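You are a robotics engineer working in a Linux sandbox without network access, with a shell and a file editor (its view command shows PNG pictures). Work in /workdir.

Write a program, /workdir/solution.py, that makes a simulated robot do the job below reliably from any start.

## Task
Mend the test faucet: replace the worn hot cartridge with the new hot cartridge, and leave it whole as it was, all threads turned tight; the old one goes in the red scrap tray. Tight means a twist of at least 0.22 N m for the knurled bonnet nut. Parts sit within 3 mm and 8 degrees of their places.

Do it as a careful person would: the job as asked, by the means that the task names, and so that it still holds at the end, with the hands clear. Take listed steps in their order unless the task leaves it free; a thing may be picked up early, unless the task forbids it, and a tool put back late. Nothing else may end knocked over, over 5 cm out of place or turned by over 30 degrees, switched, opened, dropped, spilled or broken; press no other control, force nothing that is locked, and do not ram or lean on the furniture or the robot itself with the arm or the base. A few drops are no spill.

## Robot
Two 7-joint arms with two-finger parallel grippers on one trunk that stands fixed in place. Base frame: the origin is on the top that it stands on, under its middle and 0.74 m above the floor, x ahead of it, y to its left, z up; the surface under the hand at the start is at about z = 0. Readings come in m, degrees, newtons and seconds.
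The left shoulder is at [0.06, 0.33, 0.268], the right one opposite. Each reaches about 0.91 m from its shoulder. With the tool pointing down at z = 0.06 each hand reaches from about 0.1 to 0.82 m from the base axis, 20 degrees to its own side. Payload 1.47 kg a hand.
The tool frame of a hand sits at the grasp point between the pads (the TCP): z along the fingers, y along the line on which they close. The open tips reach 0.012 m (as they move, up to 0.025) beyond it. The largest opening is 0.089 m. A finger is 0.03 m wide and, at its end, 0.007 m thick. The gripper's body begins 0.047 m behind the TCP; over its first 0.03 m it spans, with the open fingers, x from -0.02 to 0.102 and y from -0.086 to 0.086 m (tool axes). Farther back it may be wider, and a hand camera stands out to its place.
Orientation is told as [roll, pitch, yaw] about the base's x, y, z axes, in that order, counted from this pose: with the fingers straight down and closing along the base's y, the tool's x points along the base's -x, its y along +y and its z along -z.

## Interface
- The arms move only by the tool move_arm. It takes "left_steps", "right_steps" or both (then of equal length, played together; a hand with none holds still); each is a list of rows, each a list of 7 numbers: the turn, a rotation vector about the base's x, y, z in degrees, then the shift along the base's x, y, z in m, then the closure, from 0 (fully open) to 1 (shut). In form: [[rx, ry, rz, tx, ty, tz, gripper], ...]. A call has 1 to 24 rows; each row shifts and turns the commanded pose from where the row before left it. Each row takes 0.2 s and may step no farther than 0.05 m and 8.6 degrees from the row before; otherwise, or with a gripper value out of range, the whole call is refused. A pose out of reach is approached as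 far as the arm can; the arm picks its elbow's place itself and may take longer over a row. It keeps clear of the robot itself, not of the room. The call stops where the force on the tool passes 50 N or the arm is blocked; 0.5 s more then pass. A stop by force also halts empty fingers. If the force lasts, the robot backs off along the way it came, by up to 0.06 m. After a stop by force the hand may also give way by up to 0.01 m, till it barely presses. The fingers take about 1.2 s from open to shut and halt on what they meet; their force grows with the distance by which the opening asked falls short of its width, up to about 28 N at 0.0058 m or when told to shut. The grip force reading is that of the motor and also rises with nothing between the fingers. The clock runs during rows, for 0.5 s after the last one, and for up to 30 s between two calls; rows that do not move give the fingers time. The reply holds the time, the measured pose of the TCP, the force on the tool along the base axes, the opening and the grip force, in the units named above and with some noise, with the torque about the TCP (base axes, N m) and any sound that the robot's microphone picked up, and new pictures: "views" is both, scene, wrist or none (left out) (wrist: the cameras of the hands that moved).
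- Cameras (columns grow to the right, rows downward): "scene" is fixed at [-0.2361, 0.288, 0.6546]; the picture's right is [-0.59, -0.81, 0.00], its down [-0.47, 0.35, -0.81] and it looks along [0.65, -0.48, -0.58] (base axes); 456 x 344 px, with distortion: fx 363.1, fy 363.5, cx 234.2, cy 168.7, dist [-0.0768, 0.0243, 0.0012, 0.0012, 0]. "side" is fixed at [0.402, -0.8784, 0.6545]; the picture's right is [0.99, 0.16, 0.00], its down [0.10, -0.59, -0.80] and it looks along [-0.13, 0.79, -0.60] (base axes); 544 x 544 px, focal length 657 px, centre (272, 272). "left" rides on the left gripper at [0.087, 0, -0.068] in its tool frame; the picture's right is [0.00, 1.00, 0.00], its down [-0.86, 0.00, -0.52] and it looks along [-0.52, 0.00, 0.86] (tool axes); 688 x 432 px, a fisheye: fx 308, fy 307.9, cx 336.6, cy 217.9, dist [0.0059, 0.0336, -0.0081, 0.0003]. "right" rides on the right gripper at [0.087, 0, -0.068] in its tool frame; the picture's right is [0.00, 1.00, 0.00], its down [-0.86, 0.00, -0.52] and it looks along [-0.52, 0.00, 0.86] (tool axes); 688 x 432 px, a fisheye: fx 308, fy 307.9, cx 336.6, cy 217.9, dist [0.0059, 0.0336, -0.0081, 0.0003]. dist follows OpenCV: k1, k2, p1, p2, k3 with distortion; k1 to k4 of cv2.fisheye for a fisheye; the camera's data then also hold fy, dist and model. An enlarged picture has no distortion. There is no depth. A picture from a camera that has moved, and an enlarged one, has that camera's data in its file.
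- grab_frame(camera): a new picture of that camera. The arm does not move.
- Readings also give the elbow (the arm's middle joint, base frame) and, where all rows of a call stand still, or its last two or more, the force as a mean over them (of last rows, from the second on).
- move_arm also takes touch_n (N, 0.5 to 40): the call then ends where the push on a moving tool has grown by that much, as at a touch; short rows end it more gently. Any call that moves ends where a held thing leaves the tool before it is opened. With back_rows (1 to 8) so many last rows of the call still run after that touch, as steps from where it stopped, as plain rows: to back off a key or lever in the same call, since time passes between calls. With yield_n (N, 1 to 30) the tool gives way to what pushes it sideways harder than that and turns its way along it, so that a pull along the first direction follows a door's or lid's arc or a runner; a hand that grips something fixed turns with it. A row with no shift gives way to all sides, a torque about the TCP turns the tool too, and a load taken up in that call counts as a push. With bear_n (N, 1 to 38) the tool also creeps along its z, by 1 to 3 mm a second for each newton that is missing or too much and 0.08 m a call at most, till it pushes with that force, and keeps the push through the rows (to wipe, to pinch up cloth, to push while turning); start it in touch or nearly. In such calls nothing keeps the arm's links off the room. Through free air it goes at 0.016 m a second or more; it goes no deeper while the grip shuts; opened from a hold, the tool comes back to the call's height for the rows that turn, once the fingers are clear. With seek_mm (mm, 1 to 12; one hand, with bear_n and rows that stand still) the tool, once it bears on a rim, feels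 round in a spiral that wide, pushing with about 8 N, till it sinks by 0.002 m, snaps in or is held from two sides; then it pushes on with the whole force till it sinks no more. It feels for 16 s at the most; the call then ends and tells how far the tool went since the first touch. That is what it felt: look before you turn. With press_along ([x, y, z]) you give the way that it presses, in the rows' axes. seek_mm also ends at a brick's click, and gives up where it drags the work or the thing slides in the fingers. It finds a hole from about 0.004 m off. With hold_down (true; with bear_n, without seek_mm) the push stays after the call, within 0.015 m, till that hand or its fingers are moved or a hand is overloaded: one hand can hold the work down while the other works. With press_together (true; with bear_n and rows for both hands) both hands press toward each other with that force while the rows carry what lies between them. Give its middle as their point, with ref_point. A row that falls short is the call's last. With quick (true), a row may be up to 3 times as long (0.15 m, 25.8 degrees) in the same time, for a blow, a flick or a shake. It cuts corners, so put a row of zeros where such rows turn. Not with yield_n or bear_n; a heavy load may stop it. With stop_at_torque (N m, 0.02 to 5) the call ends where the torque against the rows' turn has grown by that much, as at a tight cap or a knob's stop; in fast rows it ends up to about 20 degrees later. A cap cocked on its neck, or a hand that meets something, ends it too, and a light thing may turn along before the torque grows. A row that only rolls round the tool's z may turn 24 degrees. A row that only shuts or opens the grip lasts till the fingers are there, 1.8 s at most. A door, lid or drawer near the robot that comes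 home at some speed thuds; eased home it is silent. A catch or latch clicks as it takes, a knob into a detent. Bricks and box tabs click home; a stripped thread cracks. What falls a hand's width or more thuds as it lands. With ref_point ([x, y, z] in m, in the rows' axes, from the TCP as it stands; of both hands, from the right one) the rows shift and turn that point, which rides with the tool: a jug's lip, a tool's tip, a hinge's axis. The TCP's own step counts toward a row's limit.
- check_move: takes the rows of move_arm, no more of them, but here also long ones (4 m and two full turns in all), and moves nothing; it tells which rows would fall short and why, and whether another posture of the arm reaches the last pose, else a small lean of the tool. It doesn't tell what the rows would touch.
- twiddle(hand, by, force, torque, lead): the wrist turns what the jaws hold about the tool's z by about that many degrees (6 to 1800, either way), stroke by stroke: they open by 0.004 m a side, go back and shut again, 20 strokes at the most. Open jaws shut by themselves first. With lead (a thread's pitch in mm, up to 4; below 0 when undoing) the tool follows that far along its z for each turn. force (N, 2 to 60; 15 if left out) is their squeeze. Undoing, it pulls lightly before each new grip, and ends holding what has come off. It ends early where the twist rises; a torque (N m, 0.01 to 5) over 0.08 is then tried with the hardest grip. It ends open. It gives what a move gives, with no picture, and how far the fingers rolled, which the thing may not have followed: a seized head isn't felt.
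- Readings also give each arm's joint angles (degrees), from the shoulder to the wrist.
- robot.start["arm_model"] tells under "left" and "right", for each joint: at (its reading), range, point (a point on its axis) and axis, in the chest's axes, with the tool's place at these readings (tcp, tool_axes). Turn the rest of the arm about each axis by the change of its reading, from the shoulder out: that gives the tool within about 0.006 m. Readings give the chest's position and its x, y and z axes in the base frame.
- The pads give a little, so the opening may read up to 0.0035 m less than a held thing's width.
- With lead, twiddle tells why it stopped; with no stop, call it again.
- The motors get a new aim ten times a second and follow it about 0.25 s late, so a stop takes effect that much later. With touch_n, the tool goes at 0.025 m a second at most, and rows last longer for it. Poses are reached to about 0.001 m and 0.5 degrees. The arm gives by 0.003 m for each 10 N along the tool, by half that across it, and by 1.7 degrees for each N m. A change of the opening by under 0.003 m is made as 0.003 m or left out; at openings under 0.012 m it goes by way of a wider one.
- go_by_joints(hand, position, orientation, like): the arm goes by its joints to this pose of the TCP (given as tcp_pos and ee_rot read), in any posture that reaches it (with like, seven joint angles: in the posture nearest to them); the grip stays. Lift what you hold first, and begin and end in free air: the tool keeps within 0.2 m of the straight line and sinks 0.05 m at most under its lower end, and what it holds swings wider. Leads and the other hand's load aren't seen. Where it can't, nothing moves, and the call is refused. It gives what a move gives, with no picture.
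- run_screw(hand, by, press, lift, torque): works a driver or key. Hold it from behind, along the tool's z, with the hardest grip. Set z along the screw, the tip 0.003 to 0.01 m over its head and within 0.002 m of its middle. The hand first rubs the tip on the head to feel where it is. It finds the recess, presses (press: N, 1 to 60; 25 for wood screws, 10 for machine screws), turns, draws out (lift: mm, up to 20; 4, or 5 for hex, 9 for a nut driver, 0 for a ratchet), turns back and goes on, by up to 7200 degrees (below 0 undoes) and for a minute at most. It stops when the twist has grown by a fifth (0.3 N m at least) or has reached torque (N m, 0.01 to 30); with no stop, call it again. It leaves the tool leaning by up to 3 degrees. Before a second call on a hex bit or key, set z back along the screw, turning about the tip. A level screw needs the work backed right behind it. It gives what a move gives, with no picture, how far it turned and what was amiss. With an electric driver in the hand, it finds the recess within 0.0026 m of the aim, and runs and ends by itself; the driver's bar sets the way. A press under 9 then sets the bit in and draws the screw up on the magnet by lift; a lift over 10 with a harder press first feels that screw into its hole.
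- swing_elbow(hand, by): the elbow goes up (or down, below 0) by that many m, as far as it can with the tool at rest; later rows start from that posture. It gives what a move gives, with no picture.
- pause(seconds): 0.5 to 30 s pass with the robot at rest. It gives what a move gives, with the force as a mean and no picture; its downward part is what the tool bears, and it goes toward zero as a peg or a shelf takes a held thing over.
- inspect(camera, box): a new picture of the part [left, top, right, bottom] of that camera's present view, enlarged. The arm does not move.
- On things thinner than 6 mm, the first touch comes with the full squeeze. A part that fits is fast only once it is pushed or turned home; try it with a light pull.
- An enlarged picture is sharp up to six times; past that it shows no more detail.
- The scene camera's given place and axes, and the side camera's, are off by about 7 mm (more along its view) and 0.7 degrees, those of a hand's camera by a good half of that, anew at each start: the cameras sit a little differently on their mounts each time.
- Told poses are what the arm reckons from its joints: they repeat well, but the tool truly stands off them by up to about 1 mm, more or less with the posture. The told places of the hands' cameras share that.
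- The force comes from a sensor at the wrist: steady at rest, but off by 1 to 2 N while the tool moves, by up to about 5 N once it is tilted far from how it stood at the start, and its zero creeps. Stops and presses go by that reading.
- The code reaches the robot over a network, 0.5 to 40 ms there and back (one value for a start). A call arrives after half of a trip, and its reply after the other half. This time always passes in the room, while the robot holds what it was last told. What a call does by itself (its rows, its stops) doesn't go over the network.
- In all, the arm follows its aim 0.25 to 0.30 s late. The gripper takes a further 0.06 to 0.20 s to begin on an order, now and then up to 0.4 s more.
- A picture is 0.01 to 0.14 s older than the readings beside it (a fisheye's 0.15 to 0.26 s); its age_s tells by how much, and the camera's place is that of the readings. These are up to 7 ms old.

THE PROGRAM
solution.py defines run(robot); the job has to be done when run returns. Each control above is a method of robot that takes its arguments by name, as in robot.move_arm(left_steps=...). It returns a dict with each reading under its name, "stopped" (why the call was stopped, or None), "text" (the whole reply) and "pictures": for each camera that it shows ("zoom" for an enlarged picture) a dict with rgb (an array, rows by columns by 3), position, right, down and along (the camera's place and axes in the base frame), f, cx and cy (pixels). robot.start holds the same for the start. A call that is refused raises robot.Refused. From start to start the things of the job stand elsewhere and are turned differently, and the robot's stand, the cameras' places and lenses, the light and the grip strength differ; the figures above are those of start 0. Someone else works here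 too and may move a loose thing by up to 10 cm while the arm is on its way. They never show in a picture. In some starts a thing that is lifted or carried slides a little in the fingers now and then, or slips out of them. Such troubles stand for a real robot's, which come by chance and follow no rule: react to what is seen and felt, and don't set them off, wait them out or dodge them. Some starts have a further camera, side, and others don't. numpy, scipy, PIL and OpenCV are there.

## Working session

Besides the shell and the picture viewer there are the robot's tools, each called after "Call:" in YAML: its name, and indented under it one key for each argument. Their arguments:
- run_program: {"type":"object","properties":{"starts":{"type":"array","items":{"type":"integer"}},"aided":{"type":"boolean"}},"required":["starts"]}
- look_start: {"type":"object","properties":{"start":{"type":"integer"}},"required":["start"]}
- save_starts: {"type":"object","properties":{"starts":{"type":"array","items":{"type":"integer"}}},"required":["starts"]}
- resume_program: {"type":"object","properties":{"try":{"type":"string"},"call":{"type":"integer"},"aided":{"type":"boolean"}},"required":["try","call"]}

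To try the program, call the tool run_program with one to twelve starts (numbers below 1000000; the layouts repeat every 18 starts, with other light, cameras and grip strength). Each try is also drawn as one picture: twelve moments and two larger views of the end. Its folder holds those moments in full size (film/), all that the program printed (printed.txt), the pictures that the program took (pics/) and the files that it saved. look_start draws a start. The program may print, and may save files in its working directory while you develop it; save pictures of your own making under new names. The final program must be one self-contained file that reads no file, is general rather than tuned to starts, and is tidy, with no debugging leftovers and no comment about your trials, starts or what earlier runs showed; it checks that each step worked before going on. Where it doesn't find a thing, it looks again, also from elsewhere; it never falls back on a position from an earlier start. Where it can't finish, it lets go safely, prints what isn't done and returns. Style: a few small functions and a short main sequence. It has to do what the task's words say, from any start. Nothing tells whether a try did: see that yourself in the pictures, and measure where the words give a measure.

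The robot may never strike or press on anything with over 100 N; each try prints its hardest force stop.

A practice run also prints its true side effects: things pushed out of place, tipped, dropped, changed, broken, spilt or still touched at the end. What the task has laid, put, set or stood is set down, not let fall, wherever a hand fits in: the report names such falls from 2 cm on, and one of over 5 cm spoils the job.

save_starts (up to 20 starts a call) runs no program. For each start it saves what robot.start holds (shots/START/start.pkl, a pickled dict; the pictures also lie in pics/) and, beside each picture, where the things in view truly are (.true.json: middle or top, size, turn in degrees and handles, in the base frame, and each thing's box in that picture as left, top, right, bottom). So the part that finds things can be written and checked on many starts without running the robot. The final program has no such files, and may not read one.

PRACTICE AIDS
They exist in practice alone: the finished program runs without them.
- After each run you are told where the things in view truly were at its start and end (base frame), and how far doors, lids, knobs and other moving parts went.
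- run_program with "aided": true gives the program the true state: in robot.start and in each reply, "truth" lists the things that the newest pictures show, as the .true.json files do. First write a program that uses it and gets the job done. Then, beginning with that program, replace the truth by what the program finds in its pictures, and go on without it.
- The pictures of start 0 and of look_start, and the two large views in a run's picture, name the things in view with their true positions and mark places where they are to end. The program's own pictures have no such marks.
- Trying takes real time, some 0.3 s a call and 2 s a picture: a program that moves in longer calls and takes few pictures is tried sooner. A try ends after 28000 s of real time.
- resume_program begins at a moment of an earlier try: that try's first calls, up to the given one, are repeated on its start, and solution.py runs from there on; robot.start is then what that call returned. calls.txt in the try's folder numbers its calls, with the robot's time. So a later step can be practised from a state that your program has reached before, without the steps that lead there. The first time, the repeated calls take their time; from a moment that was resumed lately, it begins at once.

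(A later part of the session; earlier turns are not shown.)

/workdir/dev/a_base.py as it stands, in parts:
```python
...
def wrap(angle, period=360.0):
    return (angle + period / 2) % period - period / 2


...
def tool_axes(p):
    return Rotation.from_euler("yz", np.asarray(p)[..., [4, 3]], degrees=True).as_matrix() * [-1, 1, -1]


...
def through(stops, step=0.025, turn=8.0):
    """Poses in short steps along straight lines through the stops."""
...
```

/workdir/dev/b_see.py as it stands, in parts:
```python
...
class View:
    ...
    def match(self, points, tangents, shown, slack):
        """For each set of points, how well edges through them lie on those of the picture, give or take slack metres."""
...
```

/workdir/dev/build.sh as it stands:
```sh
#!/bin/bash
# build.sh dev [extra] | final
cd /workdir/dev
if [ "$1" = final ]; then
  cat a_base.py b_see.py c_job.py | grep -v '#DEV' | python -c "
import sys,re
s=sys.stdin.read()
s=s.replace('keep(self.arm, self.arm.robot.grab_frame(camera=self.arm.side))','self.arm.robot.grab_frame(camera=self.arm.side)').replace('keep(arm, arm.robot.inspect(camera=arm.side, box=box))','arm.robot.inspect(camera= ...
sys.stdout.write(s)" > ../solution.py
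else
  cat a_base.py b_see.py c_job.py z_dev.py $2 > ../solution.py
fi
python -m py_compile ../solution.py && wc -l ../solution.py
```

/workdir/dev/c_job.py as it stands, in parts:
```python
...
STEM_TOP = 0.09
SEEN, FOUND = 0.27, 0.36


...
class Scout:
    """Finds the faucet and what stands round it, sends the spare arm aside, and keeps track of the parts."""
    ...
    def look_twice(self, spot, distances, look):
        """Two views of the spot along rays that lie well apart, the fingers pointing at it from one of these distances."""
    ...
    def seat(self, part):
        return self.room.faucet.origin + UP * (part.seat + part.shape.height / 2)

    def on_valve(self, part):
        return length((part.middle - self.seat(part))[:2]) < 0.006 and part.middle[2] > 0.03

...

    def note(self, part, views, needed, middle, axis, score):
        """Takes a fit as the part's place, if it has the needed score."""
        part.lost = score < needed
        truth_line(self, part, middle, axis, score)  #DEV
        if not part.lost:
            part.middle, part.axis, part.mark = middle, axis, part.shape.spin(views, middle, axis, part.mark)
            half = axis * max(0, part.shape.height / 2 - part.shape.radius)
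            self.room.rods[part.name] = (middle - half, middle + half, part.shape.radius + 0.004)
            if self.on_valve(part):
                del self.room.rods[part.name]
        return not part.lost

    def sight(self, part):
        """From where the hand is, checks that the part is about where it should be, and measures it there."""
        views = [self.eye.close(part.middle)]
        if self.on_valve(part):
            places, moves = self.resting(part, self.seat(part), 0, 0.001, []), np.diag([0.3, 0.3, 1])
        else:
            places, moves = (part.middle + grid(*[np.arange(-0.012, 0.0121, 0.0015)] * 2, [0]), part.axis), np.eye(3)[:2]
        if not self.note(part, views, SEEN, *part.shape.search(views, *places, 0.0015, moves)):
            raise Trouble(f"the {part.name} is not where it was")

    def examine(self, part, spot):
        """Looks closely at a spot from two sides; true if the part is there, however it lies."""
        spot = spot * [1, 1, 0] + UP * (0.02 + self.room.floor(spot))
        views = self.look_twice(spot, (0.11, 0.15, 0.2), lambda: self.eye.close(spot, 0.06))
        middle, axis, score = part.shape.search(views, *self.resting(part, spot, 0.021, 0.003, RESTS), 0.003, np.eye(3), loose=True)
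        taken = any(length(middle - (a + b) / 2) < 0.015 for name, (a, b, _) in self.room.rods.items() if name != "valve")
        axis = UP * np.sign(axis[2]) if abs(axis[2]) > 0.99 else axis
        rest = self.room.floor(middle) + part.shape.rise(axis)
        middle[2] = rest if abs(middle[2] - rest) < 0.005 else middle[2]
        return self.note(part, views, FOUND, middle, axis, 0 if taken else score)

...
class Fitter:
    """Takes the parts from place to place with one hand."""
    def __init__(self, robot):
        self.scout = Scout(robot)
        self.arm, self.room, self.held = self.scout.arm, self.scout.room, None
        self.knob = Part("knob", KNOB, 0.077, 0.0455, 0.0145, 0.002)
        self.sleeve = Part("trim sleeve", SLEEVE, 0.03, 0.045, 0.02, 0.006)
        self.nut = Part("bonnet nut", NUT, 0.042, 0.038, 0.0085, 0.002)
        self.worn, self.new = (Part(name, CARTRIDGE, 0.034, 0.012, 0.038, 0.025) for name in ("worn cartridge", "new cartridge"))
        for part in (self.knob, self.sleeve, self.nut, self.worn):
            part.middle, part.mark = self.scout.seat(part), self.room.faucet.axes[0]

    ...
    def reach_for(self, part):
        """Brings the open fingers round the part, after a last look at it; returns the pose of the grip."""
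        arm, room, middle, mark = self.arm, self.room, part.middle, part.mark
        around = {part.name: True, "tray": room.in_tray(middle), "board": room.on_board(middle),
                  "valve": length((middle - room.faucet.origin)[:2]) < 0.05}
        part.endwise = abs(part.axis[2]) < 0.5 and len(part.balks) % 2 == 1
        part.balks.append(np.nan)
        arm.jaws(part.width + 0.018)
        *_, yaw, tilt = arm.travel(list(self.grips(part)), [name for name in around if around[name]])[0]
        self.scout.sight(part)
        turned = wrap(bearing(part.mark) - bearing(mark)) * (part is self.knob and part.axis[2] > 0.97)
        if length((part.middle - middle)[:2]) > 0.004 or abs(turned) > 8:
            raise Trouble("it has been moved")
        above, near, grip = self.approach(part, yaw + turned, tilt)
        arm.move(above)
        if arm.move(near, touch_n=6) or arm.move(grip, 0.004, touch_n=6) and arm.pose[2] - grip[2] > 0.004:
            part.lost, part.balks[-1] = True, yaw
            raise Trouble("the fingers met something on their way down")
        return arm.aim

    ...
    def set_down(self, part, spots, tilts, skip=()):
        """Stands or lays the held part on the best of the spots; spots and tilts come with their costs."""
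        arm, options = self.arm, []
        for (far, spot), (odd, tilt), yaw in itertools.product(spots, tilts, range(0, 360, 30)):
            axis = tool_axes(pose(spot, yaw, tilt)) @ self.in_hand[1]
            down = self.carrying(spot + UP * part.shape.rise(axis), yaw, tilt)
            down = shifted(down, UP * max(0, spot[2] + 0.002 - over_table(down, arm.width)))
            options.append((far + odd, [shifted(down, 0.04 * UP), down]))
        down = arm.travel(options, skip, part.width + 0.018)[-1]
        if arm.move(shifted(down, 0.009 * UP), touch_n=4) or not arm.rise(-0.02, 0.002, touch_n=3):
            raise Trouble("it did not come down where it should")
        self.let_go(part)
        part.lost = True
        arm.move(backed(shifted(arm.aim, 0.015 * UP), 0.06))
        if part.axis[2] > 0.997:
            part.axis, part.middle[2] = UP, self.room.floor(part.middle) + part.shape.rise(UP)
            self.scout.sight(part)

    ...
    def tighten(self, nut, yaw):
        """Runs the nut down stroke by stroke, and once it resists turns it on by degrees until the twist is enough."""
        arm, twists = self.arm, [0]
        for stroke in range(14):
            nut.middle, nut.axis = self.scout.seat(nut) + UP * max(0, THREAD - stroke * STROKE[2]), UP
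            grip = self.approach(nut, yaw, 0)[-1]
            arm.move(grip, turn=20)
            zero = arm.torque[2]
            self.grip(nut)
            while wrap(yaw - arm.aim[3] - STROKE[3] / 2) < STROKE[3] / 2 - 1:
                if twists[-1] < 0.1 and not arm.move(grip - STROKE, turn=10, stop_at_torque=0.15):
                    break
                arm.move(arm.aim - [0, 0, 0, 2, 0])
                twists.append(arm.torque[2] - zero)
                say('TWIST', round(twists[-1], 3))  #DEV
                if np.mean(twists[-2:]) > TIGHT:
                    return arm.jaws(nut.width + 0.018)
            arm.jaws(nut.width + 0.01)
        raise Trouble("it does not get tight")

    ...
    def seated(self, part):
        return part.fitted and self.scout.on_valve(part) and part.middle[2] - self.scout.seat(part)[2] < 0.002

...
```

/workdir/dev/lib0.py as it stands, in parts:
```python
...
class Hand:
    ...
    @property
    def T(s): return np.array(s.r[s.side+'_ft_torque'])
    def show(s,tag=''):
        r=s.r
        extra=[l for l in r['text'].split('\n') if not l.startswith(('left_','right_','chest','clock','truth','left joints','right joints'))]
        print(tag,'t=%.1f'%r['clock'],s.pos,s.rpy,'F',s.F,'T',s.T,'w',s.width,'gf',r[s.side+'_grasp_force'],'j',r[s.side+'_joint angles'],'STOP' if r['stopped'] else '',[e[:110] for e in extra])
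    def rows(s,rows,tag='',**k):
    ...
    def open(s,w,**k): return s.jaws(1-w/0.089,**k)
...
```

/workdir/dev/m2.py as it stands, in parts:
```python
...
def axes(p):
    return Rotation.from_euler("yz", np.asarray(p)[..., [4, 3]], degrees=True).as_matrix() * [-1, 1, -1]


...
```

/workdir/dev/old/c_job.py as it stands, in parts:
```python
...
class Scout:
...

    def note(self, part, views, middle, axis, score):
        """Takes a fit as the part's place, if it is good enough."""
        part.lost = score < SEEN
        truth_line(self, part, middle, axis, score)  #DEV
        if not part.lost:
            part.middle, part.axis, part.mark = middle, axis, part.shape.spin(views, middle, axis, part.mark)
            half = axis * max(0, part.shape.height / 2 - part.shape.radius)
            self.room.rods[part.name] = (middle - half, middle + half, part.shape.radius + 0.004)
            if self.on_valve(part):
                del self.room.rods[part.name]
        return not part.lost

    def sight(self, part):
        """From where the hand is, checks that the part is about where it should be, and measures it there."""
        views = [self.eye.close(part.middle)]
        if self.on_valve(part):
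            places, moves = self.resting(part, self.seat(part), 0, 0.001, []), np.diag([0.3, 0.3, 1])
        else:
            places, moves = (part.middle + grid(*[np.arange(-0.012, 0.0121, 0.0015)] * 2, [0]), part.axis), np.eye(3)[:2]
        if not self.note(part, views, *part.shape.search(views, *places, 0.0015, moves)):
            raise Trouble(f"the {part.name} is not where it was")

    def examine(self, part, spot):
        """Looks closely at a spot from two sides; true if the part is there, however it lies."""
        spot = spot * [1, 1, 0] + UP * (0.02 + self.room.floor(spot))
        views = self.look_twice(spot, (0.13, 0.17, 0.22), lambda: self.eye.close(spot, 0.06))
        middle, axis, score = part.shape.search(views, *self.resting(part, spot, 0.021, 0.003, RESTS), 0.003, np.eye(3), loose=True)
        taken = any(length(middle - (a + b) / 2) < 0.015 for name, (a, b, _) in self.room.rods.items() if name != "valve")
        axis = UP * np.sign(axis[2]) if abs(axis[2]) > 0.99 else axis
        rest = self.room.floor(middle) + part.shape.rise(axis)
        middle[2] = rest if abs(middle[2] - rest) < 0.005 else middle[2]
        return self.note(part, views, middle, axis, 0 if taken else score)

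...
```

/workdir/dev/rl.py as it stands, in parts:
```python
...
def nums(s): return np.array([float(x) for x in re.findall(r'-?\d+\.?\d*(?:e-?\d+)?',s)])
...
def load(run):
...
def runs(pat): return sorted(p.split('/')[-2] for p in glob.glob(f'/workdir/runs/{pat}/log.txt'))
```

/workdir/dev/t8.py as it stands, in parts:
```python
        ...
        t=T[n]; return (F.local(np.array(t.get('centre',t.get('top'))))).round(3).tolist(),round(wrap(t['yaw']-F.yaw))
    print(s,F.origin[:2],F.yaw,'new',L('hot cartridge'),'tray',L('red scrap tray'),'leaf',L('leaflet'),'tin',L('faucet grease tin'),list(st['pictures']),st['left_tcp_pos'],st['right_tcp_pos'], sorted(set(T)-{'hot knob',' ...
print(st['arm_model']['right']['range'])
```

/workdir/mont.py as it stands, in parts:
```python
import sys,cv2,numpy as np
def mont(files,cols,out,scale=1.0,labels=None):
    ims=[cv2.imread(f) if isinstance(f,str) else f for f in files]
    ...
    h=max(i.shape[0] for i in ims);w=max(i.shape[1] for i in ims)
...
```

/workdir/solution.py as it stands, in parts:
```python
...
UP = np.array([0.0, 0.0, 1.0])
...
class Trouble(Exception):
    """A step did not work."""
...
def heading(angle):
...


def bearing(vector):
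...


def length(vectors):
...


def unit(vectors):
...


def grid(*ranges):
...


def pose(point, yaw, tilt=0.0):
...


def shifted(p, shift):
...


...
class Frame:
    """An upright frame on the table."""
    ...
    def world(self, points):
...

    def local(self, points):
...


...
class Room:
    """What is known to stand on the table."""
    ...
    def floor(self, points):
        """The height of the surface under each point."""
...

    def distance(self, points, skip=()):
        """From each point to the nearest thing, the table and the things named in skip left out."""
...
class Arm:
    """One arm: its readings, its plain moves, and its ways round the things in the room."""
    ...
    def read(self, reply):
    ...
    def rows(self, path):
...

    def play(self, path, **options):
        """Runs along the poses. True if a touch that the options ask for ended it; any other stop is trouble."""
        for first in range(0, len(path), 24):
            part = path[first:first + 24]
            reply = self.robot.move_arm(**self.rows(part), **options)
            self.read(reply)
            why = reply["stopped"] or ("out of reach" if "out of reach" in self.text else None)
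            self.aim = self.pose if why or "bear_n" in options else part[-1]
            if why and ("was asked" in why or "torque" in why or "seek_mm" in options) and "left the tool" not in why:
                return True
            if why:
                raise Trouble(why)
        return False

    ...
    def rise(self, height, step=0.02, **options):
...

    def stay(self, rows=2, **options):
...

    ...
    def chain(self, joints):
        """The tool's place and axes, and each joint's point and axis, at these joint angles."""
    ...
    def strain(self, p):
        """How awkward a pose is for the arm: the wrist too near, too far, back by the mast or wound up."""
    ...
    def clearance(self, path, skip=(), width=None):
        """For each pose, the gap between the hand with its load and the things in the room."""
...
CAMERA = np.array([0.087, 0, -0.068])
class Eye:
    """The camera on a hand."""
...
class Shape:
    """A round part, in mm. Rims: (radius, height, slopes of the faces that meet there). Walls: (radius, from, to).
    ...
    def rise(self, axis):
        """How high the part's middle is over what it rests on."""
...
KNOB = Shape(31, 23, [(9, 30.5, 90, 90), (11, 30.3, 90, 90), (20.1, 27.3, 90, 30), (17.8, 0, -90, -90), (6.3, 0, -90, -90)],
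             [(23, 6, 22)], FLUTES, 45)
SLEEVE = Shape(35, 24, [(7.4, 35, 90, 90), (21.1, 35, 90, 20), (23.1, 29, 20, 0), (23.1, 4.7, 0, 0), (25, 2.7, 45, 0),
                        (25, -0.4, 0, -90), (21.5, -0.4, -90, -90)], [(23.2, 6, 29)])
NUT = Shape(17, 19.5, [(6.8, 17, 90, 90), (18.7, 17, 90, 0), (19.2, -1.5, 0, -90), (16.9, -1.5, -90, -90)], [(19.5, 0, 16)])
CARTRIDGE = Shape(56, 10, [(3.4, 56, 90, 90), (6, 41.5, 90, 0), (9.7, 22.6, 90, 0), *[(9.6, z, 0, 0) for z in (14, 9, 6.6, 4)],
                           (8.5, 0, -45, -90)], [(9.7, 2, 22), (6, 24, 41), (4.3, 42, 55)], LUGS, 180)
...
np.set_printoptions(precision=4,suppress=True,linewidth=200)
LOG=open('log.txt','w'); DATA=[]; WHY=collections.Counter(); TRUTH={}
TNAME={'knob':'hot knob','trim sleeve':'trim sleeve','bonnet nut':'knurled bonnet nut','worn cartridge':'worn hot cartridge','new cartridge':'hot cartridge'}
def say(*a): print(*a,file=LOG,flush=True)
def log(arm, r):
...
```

```bash
cd /workdir/dev; cat > ed.py <<'E'
def sub(path, pairs):
    s=open(path).read()
    for a,b in pairs:
        assert s.count(a)==1,(path,a,s.count(a))
        s=s.replace(a,b)
    open(path,'w').write(s)
E
python - <<'E'
from ed import sub
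sub('c_job.py',[
('SEEN, FOUND = 0.27, 0.36\n',''),
('''    def note(self, part, views, needed, middle, axis, score):
        """Takes a fit as the part's place, if it has the needed score."""
        part.lost = score < needed
''','''    def note(self, part, views, middle, axis, score):
        """Takes a fit as the part's place, if it is good enough; one that has the part leaning must be better."""
        part.lost = score < (0.36 if 0.2 < abs(axis[2]) < 0.99 else 0.26)
'''),
('self.note(part, views, SEEN, *part.shape','self.note(part, views, *part.shape'),
('self.note(part, views, FOUND, middle, axis, 0 if','self.note(part, views, middle, axis, 0 if'),
('''        part.balks.append(np.nan)
''','''        part.lost, part.balks = True, part.balks + [np.nan]
'''),
('''            options.append((far + odd, [shifted(down, 0.04 * UP), down]))
''','''            again = pose(spot + 0.035 * UP, bearing(axis) + 180, -30)
            awkward = arm.strain(again) + 300 * (arm.clearance(again[None])[0] < 0.015) if abs(axis[2]) < 0.7 and not skip else 0
            options.append((far + odd + awkward, [shifted(down, 0.04 * UP), down]))
'''),
('[2] - self.scout.seat(part)[2] < 0.002','[2] - self.scout.seat(part)[2] < 0.003'),
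])
E
./build.sh dev
cat > mock.py <<'E'
"""Offline stand-in: kinematics, crude physics and true perception, to test the routes and the recovery logic.
usage: mock.py MODE seeds...   MODE: plain | drop | move ; seed%18 is the layout"""
import sys,pickle,json,glob,os,time,types,numpy as np
from scipy.spatial.transform import Rotation
os.chdir('/tmp')
def make(seed,mode):
    G={}; exec(open('/workdir/solution.py').read().replace("'log.txt'",f"'mock_{mode}{seed}.txt'"),G); globals().update({k:v for k,v in G.items() if not k.startswith('__')})
    n=seed%18; rng=np.random.default_rng(seed); T={}
    for f in glob.glob(f'/workdir/shots/{n}/pics/*.true.json'):
        for t in json.load(open(f))['things']:
            if 'centre' in t: T[t['name']]=t
    faucet=Frame(T['hot knob']['centre'],T['hot knob']['yaw']); L=T['leaflet']
    true=Room(); true.faucet=faucet; true.leaflet=Frame(np.array(L['centre'])-0.0965*heading(L['yaw']+90),L['yaw']); true.tray=Frame(faucet.world([0.38,-0.06,0]),faucet.yaw)
    true.rods['valve']=(faucet.origin,faucet.origin+0.06*UP,0.02)
    holder=faucet.world([-0.17,-0.085,0])
    S={'knob':(KNOB,0.077,0.0455),'trim sleeve':(SLEEVE,0.03,0.045),'bonnet nut':(NUT,0.042,0.038),'worn cartridge':(CARTRIDGE,0.034,0.012),'new cartridge':(CARTRIDGE,0.034,0.012)}
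    P={k:np.array([faucet.origin+UP*(s[1]+s[0].height/2),UP,faucet.axes[0]]) for k,s in S.items()}
    P['new cartridge']=np.array([T['hot cartridge']['centre'],UP,heading(T['hot cartridge']['yaw'])])
    def free(name,spot,gap):
        return true.distance(spot*[1,1,0]+0.015*UP)>gap and length((spot-holder)[:2])>gap+0.03 and all(length((spot-P[k][0])[:2])>gap+0.025 for k in P if k!=name)
    if mode=='rand':
        while 1:
            c=faucet.world([rng.uniform(-.25,.25),rng.uniform(-.25,.13),0.028])
            if free('new cartridge',c,0.05) and c[0]>0.02: break
        P['new cartridge']=np.array([c,UP,heading(rng.uniform(0,360))])
    class Mock:
        class Refused(Exception): pass
        def __init__(s):
            s.start=pickle.load(open(f'/workdir/shots/{n}/start.pkl','rb')); s.arms={k:Arm(s,k,Room()) for k in('left','right')}
            s.r=dict(s.start,pictures={}); s.held=None; s.picks=0; s.tw=0; s.events=[]; s.j=[]; s.carry=0; s.top=0
            s.when=int(rng.choice([1,2,3,4,5,6,7,8])); s.armed=mode in('drop','move')
        def reply(s,why=None,text=''): return dict(s.r,stopped=why,text=text)
        def check_move(s,**k): return s.reply()
        def swing_elbow(s,hand,by):
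            a=s.arms[hand]; j=a.joints.astype(float)
            for _ in range(30):
                tcp,Q,pts,ln=a.chain(j); J=np.c_[np.cross(ln,tcp-pts),0.3*ln].T; nv=np.linalg.svd(J)[2][-1]
                z=[a.chain(j+d*nv)[2][3][2] for d in(-2,0,2)]; k=np.argmax(z)
                if k==1: break
                j=s.ik(a,j+(k-1)*2*nv,a.pose[:3],a.axes)
            s.r[hand+'_joint angles']=j.tolist(); a.read(s.reply()); return s.reply()
        def ik(s,a,j,p,R):
            for _ in range(6):
                tcp,Q,pts,ln=a.chain(j); m=np.r_[p-tcp,0.3*Rotation.from_matrix(R@Q.T).as_rotvec()]
                if length(m)<0.0005: break
                J=np.c_[np.cross(ln,tcp-pts),0.3*ln].T; j=j+np.degrees(J.T@np.linalg.solve(J@J.T+1e-4*np.eye(6),m))
            return j
        def support(s,name):
            m,ax,_=P[name]
            return S[name][1]+S[name][0].height/2 if length((m-faucet.origin)[:2])<0.006 else true.floor(m)+S[name][0].rise(ax)
        def settle(s,name):
            ax=P[name][1]; P[name][1]=UP*np.sign(ax[2]) if abs(ax[2])>0.93 else unit(ax*[1,1,0])
            z=P[name][0][2]; P[name][0][2]=s.support(name); return z-P[name][0][2]
        def scatter(s,name,reach,turn):
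            while 1:
                c=P[name][0]+rng.uniform(0.3,1)*reach*heading(rng.uniform(0,360))
                if free(name,c,S[name][0].radius if turn else 0.04): break
                reach*=1.02
            P[name][0]=c
            if turn: P[name][1]=[UP,-UP,heading(rng.uniform(0,360)),heading(rng.uniform(0,360))][rng.integers(4)]
            if turn and S[name][0] is CARTRIDGE: P[name][1]=heading(rng.uniform(0,360))
            P[name][2]=unit(np.cross(P[name][1],rng.normal(size=3))); s.settle(name); s.armed=False
            s.events.append(f"{mode} {name} at {P[name][0][:2].round(2)} local {faucet.local(c)[:2].round(2)} axis {P[name][1].round(1)}"); say('EVENT',s.events[-1])
        def move_arm(s,left_steps=None,right_steps=None,**o):
            side='left' if left_steps else 'right'; a=s.arms[side]; rows=np.array(left_steps or right_steps)
            assert len(rows)<=24 and (length(rows[:,3:6])<=0.05).all() and (length(rows[:,:3])<=24).all()
            p,R,j=a.pose[:3].copy(),a.axes,a.joints; why=None; text=''
            for k,row in enumerate(rows):
                R=Rotation.from_rotvec(row[:3],degrees=True).as_matrix()@R; p=p+row[3:6]; j=s.ik(a,j,p,R); s.j.append(j)
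                if abs(j[6])>175 or j[3]>171 or abs(j[0])>175: why='limit %s'%j.round(); break
                if s.held:
                    P[s.held]=s.rel@R.T+[p,0*UP,0*UP]; d=s.support(s.held)-P[s.held][0][2]; s.carry+=length(row[3:6]); s.top=max(s.top,p[2])
                    if d>0 and 'touch_n' in o: p=p+d*UP; P[s.held][0][2]+=d; why='was asked'; break
                    if s.armed and mode=='drop' and s.picks>=s.when and length(row[3:5])>0.01 and rng.random()<0.2:
                        s.scatter(s.held,0.08,True); s.held=None; s.r[side+'_width']=0.0; why='the held thing left the tool'; break
            w=(1-rows[-1,6])*0.089
            if s.held and w>0:
                fall=s.settle(s.held)
                if fall>0.012: s.events.append(f'FALL {s.held} {fall:.3f}')
                if length((P[s.held][0]-faucet.origin)[:2])>0.006: s.events.append(f"{s.held[:4]}@{P[s.held][0][:2].round(2)}"+('' if P[s.held][1][2]>.9 else 'L'))
                s.held=None
            elif not s.held and w==0 and s.r[side+'_width']>0:
                tip=p+0.013*R[:,2]; near=[k for k in P if length(P[k][0]-tip)<0.02 and (length((P[k][0]-faucet.origin)[:2])>0.006 or k==s.part.name)]
                if near:
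                    s.held=near[0]; s.rel=(P[s.held]-[p,0*UP,0*UP])@R; s.picks+=s.held!=getattr(s,'last',0) or length((p-faucet.origin)[:2])>0.01; s.last=s.held
                    s.w=S[s.held][0].height if abs(s.rel[1][1])>0.7 else S[s.held][2]
            if 'stop_at_torque' in o: why='torque'; s.tw=1
            elif s.tw and w==0: s.tw+=1
            else: s.tw=0
            s.r[side+'_ft_torque']=[0,0,0.1*s.tw]; s.r[side+'_width']=s.w if s.held else w
            s.r[side+'_tcp_pos']=p.tolist(); s.r[side+'_ee_rot']=Rotation.from_matrix(R*[-1,1,-1]).as_euler('xyz',degrees=True).tolist(); s.r[side+'_joint angles']=j.tolist()
            s.r['clock']+=0.2*len(rows)+0.5
            if w==0 and not s.held: text='heard: snap'
            a.read(s.reply()); return s.reply(why,text)
    m=Mock()
    def look(e,*a):
        e.arm.stay(); return types.SimpleNamespace(eye=e.arm.pose[:3]+e.arm.axes@CAMERA)
    Eye.wide=Eye.close=look
    def spot_faucet(s,arms): s.room.faucet=faucet
    def measure_room(s,views):
        s.room.leaflet,s.room.tray=true.leaflet,true.tray; s.room.rods['valve']=(faucet.origin,faucet.origin+UP*STEM_TOP,0.026)
        spots=faucet.world(grid(np.arange(-0.3,0.5,0.01),np.arange(-0.3,0.1,0.01),[0]))
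        s.bare=spots[(true.distance(spots+0.01*UP)>0.055)&(length(spots-holder)>0.08)&(length((spots-P['new cartridge'][0])[:,:2])>0.06)]
    def note(s,part,ok):
        m.part=part; part.lost=not ok
        if ok:
            Shape.spin=lambda *a:P[part.name][2].copy(); return NOTE(s,part,[],P[part.name][0].copy(),P[part.name][1].copy(),0.5)
    NOTE=Scout.note; G['truth_line']=lambda sc,part,mid,*a:say('FIT',part.name,mid)
    def sight(s,part):
        if not note(s,part,length(P[part.name][0]-part.middle)<0.012): raise Trouble('not where it was')
        if m.armed and mode=='move' and m.picks>=min(m.when,7) and not s.on_valve(part) and part.balks: m.scatter(part.name,0.1,False)
    def examine(s,part,spot):
        spot=spot*[1,1,0]+UP*(0.02+s.room.floor(spot)); s.look_twice(spot,(0.11,0.15,0.2),s.eye.wide)
        return note(s,part,length((P[part.name][0]-spot)[:2])<0.025)
    Scout.spot_faucet,Scout.measure_room,Scout.sight,Scout.examine=spot_faucet,measure_room,sight,examine
    Scout.likely=lambda s,part,views,before=None:[holder,P[part.name][0]*[1,1,0]]; Scout.locate_tray=lambda *a:None; Fitter.gauge=lambda *a:None
    said=[]; G['print']=lambda *a,**k:print(*a,**k) if k else said.append(a[0])
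    t=time.time(); G['run'](m); J=np.array(m.j); log=open(f'mock_{mode}{seed}.txt').read()
    print(seed,'OK ' if 'mended' in said[-1] else 'FAIL','clock %d cpu %d'%(m.r['clock'],time.time()-t),'carry %.1f top %.2f'%(m.carry,m.top),'j3 %d j4 %d j7 %d'%tuple(np.abs(J[:,[2,3,6]]).max(0)),'noway',log.count('no way'),'|',' '.join(m.events),'|',[x[:70] for x in said[:-1][:4]],said[-1][:90]*('mended' not in said[-1]),flush=True)
for seed in map(int,sys.argv[2:]):
    if seed%18!=15: make(seed,sys.argv[1])
E
export OMP_NUM_THREADS=1 OPENBLAS_NUM_THREADS=1; (timeout 560 python mock.py plain 0 1 2 3 4 5 6 7 8 > /tmp/o1.txt 2>&1 & timeout 560 python mock.py plain 9 10 11 12 13 14 16 17 > /tmp/o2.txt 2>&1; wait); cat /tmp/o1.txt /tmp/o2.txt
```

```text
1149 ../solution.py
0 FAIL clock 2083 cpu 4 carry 5.2 top 0.24 j3 44 j4 171 j7 166 noway 0 | knob@[0.25 0.11] trim@[ 0.14 -0.07] bonn@[ 0.34 -0.28] worn@[ 0.51 -0.35] | ['With the trim sleeve: limit [  67.  -17.   -0.  171.   -0.   26. -113.', 'With the bonnet nut: it does not get tight.', 'With the bonnet nut: it does not get tight.', 'With the bonnet nut: it does not get tight.'] Stopped, as the bonnet nut would not go to its place. Not done: fit the bonnet nut, fit th
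1 FAIL clock 2083 cpu 4 carry 5.4 top 0.24 j3 47 j4 162 j7 158 noway 0 | knob@[0.18 0.11] trim@[ 0.5  -0.22] bonn@[ 0.35 -0.43] worn@[ 0.44 -0.35] | ['With the bonnet nut: it does not get tight.', 'With the bonnet nut: it does not get tight.', 'With the bonnet nut: it does not get tight.', 'With the bonnet nut: it does not get tight.'] Stopped, as the bonnet nut would not go to its place. Not done: fit the bonnet nut, fit th
2 FAIL clock 2054 cpu 4 carry 4.4 top 0.24 j3 33 j4 161 j7 161 noway 0 | knob@[0.37 0.3 ] trim@[0.43 0.37] bonn@[0.58 0.34] worn@[ 0.14 -0.01] | ['With the bonnet nut: it does not get tight.', 'With the bonnet nut: it does not get tight.', 'With the bonnet nut: it does not get tight.', 'With the bonnet nut: it does not get tight.'] Stopped, as the bonnet nut would not go to its place. Not done: fit the bonnet nut, fit th
3 FAIL clock 2084 cpu 4 carry 4.9 top 0.24 j3 32 j4 170 j7 165 noway 0 | knob@[0.16 0.11] trim@[ 0.16 -0.09] bonn@[ 0.34 -0.28] worn@[ 0.51 -0.35] | ['With the bonnet nut: it does not get tight.', 'With the bonnet nut: it does not get tight.', 'With the bonnet nut: it does not get tight.', 'With the bonnet nut: it does not get tight.'] Stopped, as the bonnet nut would not go to its place. Not done: fit the bonnet nut, fit th
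4 FAIL clock 2099 cpu 5 carry 5.6 top 0.24 j3 46 j4 170 j7 159 noway 0 | knob@[ 0.13 -0.06] trim@[0.18 0.18] bonn@[ 0.3  -0.23] worn@[ 0.44 -0.28] new @[ 0.33 -0.35] | ['With the bonnet nut: it does not get tight.', 'With the bonnet nut: it does not get tight.', 'With the bonnet nut: it does not get tight.', 'With the bonnet nut: it does not get tight.'] Stopped, as the bonnet nut would not go to its place. Not done: fit the bonnet nut, fit th
5 FAIL clock 239 cpu 2 carry 5.0 top 0.36 j3 141 j4 172 j7 150 noway 0 | knob@[0.27 0.01] trim@[ 0.15 -0.07] bonn@[ 0.36 -0.01] worn@[0.34 0.08] | ['With the worn cartridge: limit [-65. -39.  19. 173.  16.  46. -32.].', 'With the worn cartridge: limit [-65. -39.  19. 173.  16.  46. -32.].', 'With the worn cartridge: limit [-65. -39.  19. 173.  16.  46. -32.].', 'With the worn cartridge: limit [-65. -39.  19. 173.  17.  46. -32.].'] Stopped, as the worn cartridge would not go to its place. Not done: scrap the worn cartrid
6 FAIL clock 2059 cpu 4 carry 5.1 top 0.24 j3 30 j4 169 j7 147 noway 0 | knob@[ 0.13 -0.06] trim@[ 0.32 -0.25] bonn@[ 0.54 -0.18] worn@[ 0.47 -0.32] | ['With the bonnet nut: it does not get tight.', 'With the bonnet nut: it does not get tight.', 'With the bonnet nut: it does not get tight.', 'With the bonnet nut: it does not get tight.'] Stopped, as the bonnet nut would not go to its place. Not done: fit the bonnet nut, fit th
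7 FAIL clock 228 cpu 1 carry 4.7 top 0.24 j3 127 j4 172 j7 141 noway 0 | knob@[0.27 0.01] trim@[ 0.15 -0.07] bonn@[ 0.36 -0.01] worn@[0.34 0.08] | ['With the worn cartridge: limit [-29. -40. -26. 172. -23.  47. -94.].', 'With the worn cartridge: limit [-29. -40. -27. 172. -23.  47. -94.].', 'With the worn cartridge: limit [-29. -40. -27. 172. -23.  47. -94.].', 'With the worn cartridge: limit [-29. -40. -27. 172. -24.  47. -94.].'] Stopped, as the worn cartridge would not go to its place. Not done: scrap the worn cartrid
8 FAIL clock 2087 cpu 5 carry 5.9 top 0.24 j3 71 j4 168 j7 153 noway 0 | knob@[0.16 0.14] trim@[ 0.47 -0.18] bonn@[ 0.52 -0.27] worn@[ 0.4  -0.32] new @[0.09 0.08] | ['With the bonnet nut: it does not get tight.', 'With the bonnet nut: it does not get tight.', 'With the bonnet nut: it does not get tight.', 'With the bonnet nut: it does not get tight.'] Stopped, as the bonnet nut would not go to its place. Not done: fit the bonnet nut, fit th
9 FAIL clock 2054 cpu 4 carry 4.4 top 0.24 j3 101 j4 164 j7 147 noway 0 | knob@[0.35 0.28] trim@[0.55 0.31] bonn@[0.38 0.38] worn@[ 0.14 -0.01] | ['With the bonnet nut: it does not get tight.', 'With the bonnet nut: it does not get tight.', 'With the bonnet nut: it does not get tight.', 'With the bonnet nut: it does not get tight.'] Stopped, as the bonnet nut would not go to its place. Not done: fit the bonnet nut, fit th
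10 FAIL clock 2110 cpu 5 carry 5.8 top 0.24 j3 44 j4 170 j7 157 noway 0 | knob@[0.16 0.11] trim@[ 0.13 -0.06] bonn@[ 0.32 -0.25] worn@[ 0.47 -0.32] new @[ 0.54 -0.18] | ['With the bonnet nut: it does not get tight.', 'With the bonnet nut: it does not get tight.', 'With the bonnet nut: it does not get tight.', 'With the bonnet nut: it does not get tight.'] Stopped, as the bonnet nut would not go to its place. Not done: fit the bonnet nut, fit th
11 FAIL clock 2056 cpu 4 carry 4.5 top 0.24 j3 80 j4 161 j7 162 noway 0 | knob@[0.37 0.3 ] trim@[0.55 0.31] bonn@[0.43 0.37] worn@[ 0.14 -0.01] | ['With the bonnet nut: it does not get tight.', 'With the bonnet nut: it does not get tight.', 'With the bonnet nut: it does not get tight.', 'With the bonnet nut: it does not get tight.'] Stopped, as the bonnet nut would not go to its place. Not done: fit the bonnet nut, fit th
12 FAIL clock 310 cpu 8 carry 2.4 top 0.24 j3 70 j4 172 j7 140 noway 0 | knob@[0.18 0.11] trim@[ 0.49 -0.24] bonn@[ 0.35 -0.43] worn@[ 0.44 -0.35] | ['With the new cartridge: limit [ -4. -47.  31. 172.  28.  54.  89.].', 'With the new cartridge: limit [  75.  -64.  -70.  171.  -66.   67. -10', 'With the new cartridge: limit [ -5. -47.  32. 172.  29.  54.  43.].', 'With the new cartridge: limit [  67.  -57.  -57.  171.  -52.   62. -10'] Stopped, as the new cartridge would not go to its place. Not done: fit the new cartridge, 
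13 FAIL clock 2067 cpu 4 carry 4.8 top 0.24 j3 51 j4 169 j7 168 noway 0 | knob@[0.18 0.06] trim@[0.26 0.11] bonn@[ 0.34 -0.28] worn@[ 0.51 -0.35] | ['With the bonnet nut: it does not get tight.', 'With the bonnet nut: it does not get tight.', 'With the bonnet nut: it does not get tight.', 'With the bonnet nut: it does not get tight.'] Stopped, as the bonnet nut would not go to its place. Not done: fit the bonnet nut, fit th
14 FAIL clock 2074 cpu 4 carry 4.7 top 0.24 j3 42 j4 171 j7 162 noway 0 | knob@[0.19 0.13] trim@[0.18 0.04] bonn@[ 0.14 -0.07] worn@[ 0.51 -0.35] | ['With the bonnet nut: limit [  74.  -15.   -9.  171.   -6.   24. -109.]', 'With the bonnet nut: it does not get tight.', 'With the bonnet nut: it does not get tight.', 'With the bonnet nut: it does not get tight.'] Stopped, as the bonnet nut would not go to its place. Not done: fit the bonnet nut, fit th
16 FAIL clock 2082 cpu 7 carry 5.0 top 0.24 j3 55 j4 165 j7 147 noway 1 | knob@[0.37 0.3 ] trim@[0.55 0.31] bonn@[0.43 0.37] worn@[ 0.14 -0.01] new @[0.33 0.39] | ['With the bonnet nut: it does not get tight.', 'With the bonnet nut: it does not get tight.', 'With the bonnet nut: it does not get tight.', 'With the bonnet nut: it does not get tight.'] Stopped, as the bonnet nut would not go to its place. Not done: fit the bonnet nut, fit th
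17 FAIL clock 2048 cpu 4 carry 4.4 top 0.24 j3 33 j4 161 j7 162 noway 0 | knob@[0.37 0.3 ] trim@[0.43 0.37] bonn@[0.59 0.35] worn@[ 0.14 -0.01] | ['With the bonnet nut: it does not get tight.', 'With the bonnet nut: it does not get tight.', 'With the bonnet nut: it does not get tight.', 'With the bonnet nut: it does not get tight.'] Stopped, as the bonnet nut would not go to its place. Not done: fit the bonnet nut, fit th
```

```bash
cd /workdir/dev; cat > t23.py <<'E'
from rl import *
import pickle,types
def log(*a):pass
rows=[]
for r in runs('01[78]*'):
    n=int(r.split('start')[1]); st=pickle.load(open(f'/workdir/shots/{n}/start.pkl','rb')); rb=types.SimpleNamespace(start=st)
    A={s[0]:Arm(rb,s,Room()) for s in('left','right')}; prev=None
    for l in open(f'/workdir/runs/{r}/log.txt'):
        m=re.match(r'  ([lr]) t=(\S+) \[(.*?)\].* j \[(.*?)\](.*)',l)
        if l.startswith('   route'): prev=None; continue
        if not m: continue
        p,j=nums(m[3]),nums(m[4]); a=A[m[1]]
        if prev and prev[0]==m[1] and 'reach' not in m[5]:
            q=p.copy(); q[3]=prev[1][3]+wrap(p[3]-prev[1][3])
            if length((q-prev[1])[:3])>0.02:
                jj=prev[2].copy(); mx=0
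                for P in through([prev[1],q]):
                    for _ in range(8):
                        tcp,Q,pts,ln=a.chain(jj); mi=np.r_[P[:3]-tcp,0.3*Rotation.from_matrix(tool_axes(P)@Q.T).as_rotvec()]
                        J=np.c_[np.cross(ln,tcp-pts),0.3*ln].T; jj=jj+np.degrees(J.T@np.linalg.solve(J@J.T+1e-4*np.eye(6),mi))
                    mx=max(mx,jj[3])
                rows.append((r,float(m[2]),j,jj.round(),prev[2],mx))
        prev=(m[1],p,j)
d=np.array([np.abs(x[2]-x[3]).max() for x in rows]); print(len(d),np.percentile(d,[50,90,99,100]))
for k in np.argsort(-d)[:25]: print(*rows[k])
print('max j4',sorted(x[2][3] for x in rows)[-30:])
E
python t23.py; grep -h "check:" /workdir/runs/01[78]*/log.txt | sed -E 's/.*\(row [0-9]+: //; s/; short by.*//' | sort | uniq -c; grep -h "  r t=\|  l t=" /workdir/runs/01[478]*/log.txt /workdir/runs/016*/log.txt | sed -E 's/.* j \[([^]]*)\].*/\1/' | awk -F', ' '{print $4}' | sort -n | uniq -c | tail -8
```

```text
     25 the arm would meet the other arm
      1 the arm would meet the robot's body
     32 169
     60 170
     25 171
      9 172
      4 173
      2 174
      7 175
      3 176Traceback (most recent call last):
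  File "/workdir/dev/t23.py", line 7, in <module>
    A={s[0]:Arm(rb,s,Room()) for s in('left','right')}; prev=None
            ~~~^^^^^^^^^^^^^
  File "<string>", line 177, in __init__
  File "<string>", line 188, in read
NameError: name 'log' is not defined
```

```bash
cd /workdir/dev; echo 'def log(*a): pass' >> rl.py; python t23.py;  grep -E "  [lr] t=.* j \[[^,]*, [^,]*, [^,]*, 17[3-9]" /workdir/runs/01[478]*/log.txt /workdir/runs/016*/log.txt | cut -c1-220 | head -20
```

```text
560 [  1.     2.     8.64 262.  ]
018_start7 72.5 [-64. -70.  -8. 151.  -7.  99. 119.] [  48. -107.  -16.  141.  -28.  144. -143.] [  9. -38. -10. 138.  -6.  80.   0.] 147.07784842144645
018_start12 462.7 [ 77. -27.  59. 169.  44.  33. 154.] [ 59. -57.  81. 165.  72.  61. 135.] [ 64. -64.  65. 164.  59.  72. 139.] 165.2773201230207
018_start8 305.6 [ 82.  16.  14. 118.  27.  62.  50.] [ 55.  21.  43. 118.  16.  59.  58.] [ 60.  28.  41. 123.  14.  47.  59.] 123.42565717093264
018_start8 105.8 [ 86. -26.  58. 169.  43.  34.  73.] [ 74. -40.  73. 167.  60.  45.  62.] [ 78. -47.  65. 166.  54.  54.  64.] 166.8439533915824
018_start1 191.8 [  82.  -23.   52.  171.   39.   30. -113.] [  72.  -29.   64.  169.   50.   35. -121.] [  77.  -39.   57.  169.   48.   46. -120.] 169.39379821678455
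018_start5 706.0 [ 51. -13.  15. 162. -77.   2. -93.] [ 62. -12.   4. 162. -79.   4. -91.] [ 74.  -7.  10. 137. -22.  57. -61.] 162.3246523578021
018_start5 762.2 [ 66. -12.   1. 162. -80.   6. -90.] [ 72. -12.  -6. 161. -82.   6. -89.] [ 83.  -6.   1. 136. -23.  58. -60.] 161.6835081289246
018_start7 138.6 [ 116.  -83.   -9.  152.  -10.  111. -128.] [ 109.  -82.   -7.  152.   -8.  110. -134.] [ 107.  -71.   -7.  140.   -7.  111. -130.] 152.40964748747857
018_start12 365.1 [  76.  -24.   58.  169.   43.   31. -116.] [  72.  -27.   65.  168.   49.   34. -120.] [  76.  -37.   58.  168.   46.   45. -119.] 168.4544426507647
018_start11 186.3 [-11.  -7.  28. 136.   4.  50. 104.] [ -5.  -6.  22. 136.   3.  50. 104.] [ -5.   2.  22. 140.  -2.  37. 108.] 140.35471797861743
018_start5 636.4 [ 57. -23.  19. 162. -15.  12.  34.] [ 61. -22.  14. 162. -20.  12.  37.] [-33. -22. 106. 163. -28. -20.  53.] 163.6734225188769
018_start5 654.9 [  38.    6.   30.  149. -116.    9.  -56.] [  33.    7.   35.  149. -115.   10.  -57.] [ 44. -14.  23. 163. -72.   1. -96.] 162.9526250680308
018_start10 17.7 [  55.  -21.    3.  114.    1.   87. -116.] [  59.  -21.    1.  114.    0.   87. -115.] [ 15. -34.   7. 111.   4. 102.  13.] 115.3292564538344
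018_start5 799.8 [ 54. -23.  24. 163.  -8.  10.  28.] [ 55. -23.  22. 163. -11.  11.  31.] [-35. -20. 110. 164. -20. -20.  46.] 164.76573697623033
018_start5 679.8 [-35. -18. 113. 164. -10. -18.  37.] [-36. -17. 114. 164.  -7. -19.  35.] [ 33. -19.  49. 170.  -1.  -5.  30.] 170.20061028630343
018_start5 711.0 [  49.    6.   18.  148. -119.    8.  -53.] [  46.    6.   21.  148. -117.    8.  -54.] [ 52. -13.  15. 162. -77.   2. -93.] 162.21605800066533
018_start13 58.2 [ 82. -16. -29. 145. -10.  49. -76.] [ 79. -15. -27. 145.  -9.  49. -76.] [ 80. -11. -28. 148.  -7.  42. -78.] 147.90204770848047
018_start1 66.1 [ 35.  14.  44. 142. -20.  30.   5.] [ 37.  13.  41. 142. -18.  29.   3.] [ 35.   7.  45. 142.  -9.  34.  -3.] 141.94849880776587
018_start3 360.9 [-12. -21.  28. 166.  17.  33.  90.] [ -9. -20.  25. 165.  15.  34.  92.] [ 17. -22.  11. 144.   6.  59.  -4.] 165.25804596566365
018_start3 239.3 [ 19.  13. -21. 132.   7.  36. -97.] [ 16.  13. -19. 132.   6.  36. -96.] [ 17.   9. -19. 131.   4.  40. -95.] 132.1833732797482
018_start11 247.1 [ 16.  16. -32. 130.  14.  37.  27.] [ 13.  15. -30. 130.  12.  37.  28.] [ 15.   7. -32. 128.   6.  46.  33.] 129.65945529419918
018_start12 176.0 [ 98. -30.  40. 168.  15.  39.  92.] [100. -29.  37. 168.  13.  39.  93.] [ 82. -58.  14. 157.   3.  82.  98.] 168.59576628252537
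018_start12 208.4 [114. -20.  39. 158. -17.  54. 131.] [111. -20.  42. 158. -16.  54. 130.] [102.  -9.  43. 162. -32.  43. 141.] 161.63622225133338
018_start10 18.7 [  58.  -22.    1.  122.    0.   80. -115.] [  55.  -22.    3.  122.    1.   80. -116.] [  55.  -21.    3.  114.    1.   87. -116.] 122.02717375508469
018_start5 662.4 [  69.  -22.    3.  161.  -33.   13. -133.] [  67.  -22.    6.  161.  -31.   13. -134.] [  38.    7.   30.  148. -117.   10.  -55.] 161.958839642261
max j4 [np.float64(168.0), np.float64(168.0), np.float64(168.0), np.float64(168.0), np.float64(168.0), np.float64(169.0), np.float64(169.0), np.float64(169.0), np.float64(169.0), np.float64(169.0), np.float64(169.0), np.float64(169.0), np.float64(169.0), np.float64(170.0), np.float64(170.0), np.float64(170.0), np.float64(170.0), np.float64(170.0), np.float64(170.0), np.float64(170.0), np.float64(170.0), np.float64(170.0), np.float64(170.0), np.float64(171.0), np.float64(171.0), np.float64(171.0), np.float64(172.0), np.float64(172.0), np.float64(175.0), np.float64(175.0)]
/workdir/runs/018_start12/log.txt:  r t=425.5 [0.2704, -0.248, 0.0665, 89.1, 0.0] F [0.0, 0.1, -0.3] T [-0.02, 0.01, -0.01] w 0.0295 j [-7, -39, 39, 175, 36, 43, 88] 
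/workdir/runs/018_start12/log.txt:  r t=426.9 [0.2704, -0.2478, 0.0508, 89.0998, -0.1] F [0.1, -0.2, 0.2] T [0.03, 0.03, 0.0] w 0.0295 j [-4, -32, 37, 176, 34, 36, 90] 
/workdir/runs/018_start12/log.txt:  r t=428.5 [0.2704, -0.2478, 0.0507, 89.0998, -0.1] F [0.2, 0.1, 0.2] T [-0.01, 0.05, -0.01] w 0.012 j [-4, -32, 37, 176, 34, 36, 90] 
/workdir/runs/018_start12/log.txt:  r t=429.9 [0.2701, -0.2481, 0.0614, 89.1, 0.0] F [-0.4, 0.3, -0.5] T [-0.04, -0.05, -0.01] w 0.012 j [-4, -36, 36, 176, 33, 40, 91] 
/workdir/runs/018_start5/log.txt:  r t=219.3 [0.2121, -0.5085, 0.0949, -119.9002, 0.1] F [0.3, 0.2, 0.4] T [-0.03, 0.03, 0.0] w 0.0119 j [-32, -39, -22, 173, -19, 46, -96] 
/workdir/runs/018_start5/log.txt:  r t=221.1 [0.2119, -0.5089, 0.064, -119.9002, 0.1] F [0.0, 0.2, 0.5] T [-0.03, 0.0, 0.0] w 0.0119 j [-32, -31, -24, 175, -21, 36, -96] 
/workdir/runs/018_start5/log.txt:  r t=223.1 [0.2124, -0.5093, 0.0526, -119.9003, 0.2] F [0.3, 0.4, 1.0] T [-0.03, 0.03, 0.0] w 0.0119 j [-32, -28, -25, 175, -21, 32, -96] ['stopped in row 8 (right hand): TOUCH']
/workdir/runs/018_start5/log.txt:  r t=224.5 [0.2124, -0.5093, 0.0525, -119.9003, 0.2] F [0.2, 0.3, 0.8] T [-0.04, 0.02, 0.01] w 0.0297 j [-32, -28, -25, 175, -21, 32, -96] 
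/workdir/runs/018_start5/log.txt:  r t=474.2 [0.0351, -0.1848, 0.1692, -44.6979, -0.3] F [0.2, -0.1, 0.0] T [0.0, 0.04, 0.0] w 0.0884 j [82, -81, 16, 174, 16, 86, -52] 
/workdir/runs/018_start5/log.txt:  r t=475.1 [0.0352, -0.1847, 0.1693, -44.699, -0.3] F [0.4, 0.5, 0.2] T [-0.07, 0.07, 0.0] w 0.0884 j [81, -81, 16, 174, 16, 86, -52] 
/workdir/runs/018_start5/log.txt:  r t=481.2 [0.0351, -0.1843, 0.1697, 45.0, 0.0] F [0.1, -0.2, 0.1] T [0.02, 0.01, 0.0] w 0.0884 j [109, -80, -8, 175, -8, 84, -117] 
/workdir/runs/018_start5/log.txt:  r t=482.2 [0.0348, -0.1844, 0.1701, 45.1, 0.0] F [0.0, -0.1, 0.2] T [0.01, 0.0, 0.0] w 0.0884 j [109, -80, -8, 175, -8, 84, -117] 
/workdir/runs/018_start5/log.txt:  r t=485.6 [0.0348, -0.1844, 0.1701, 45.1, 0.0] F [0.1, -0.1, 0.1] T [0.01, 0.02, 0.0] w 0.0297 j [109, -80, -8, 175, -8, 84, -117] 
/workdir/runs/016_start38/log.txt:  l t=428.9 [0.3034, 0.3872, 0.0511, -120.0002, 0.1] F [0.0, 0.0, 0.8] T [-0.04, 0.03, 0.0] w 0.0119 j [2, -23, -20, 173, -15, 30, 57] e0.56 ["stopped in row 3 (left hand): the force on 
/workdir/runs/016_start41/log.txt:  r t=171.0 [0.1395, -0.0905, 0.0335, -89.9, 0.1] F [0.0, -0.8, 1.1] T [0.07, 0.0, 0.0] w 0.0461 j [67, -16, 6, 173, 4, 23, -21] e0.56 ["stopped in row 3 (right hand): the force on the t
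/workdir/runs/016_start41/log.txt:  r t=172.3 [0.1395, -0.0905, 0.0335, -89.9, 0.1] F [0.1, -0.3, 0.4] T [0.05, 0.02, 0.0] w 0.0652 j [67, -16, 6, 173, 4, 23, -21] e0.56 []
```

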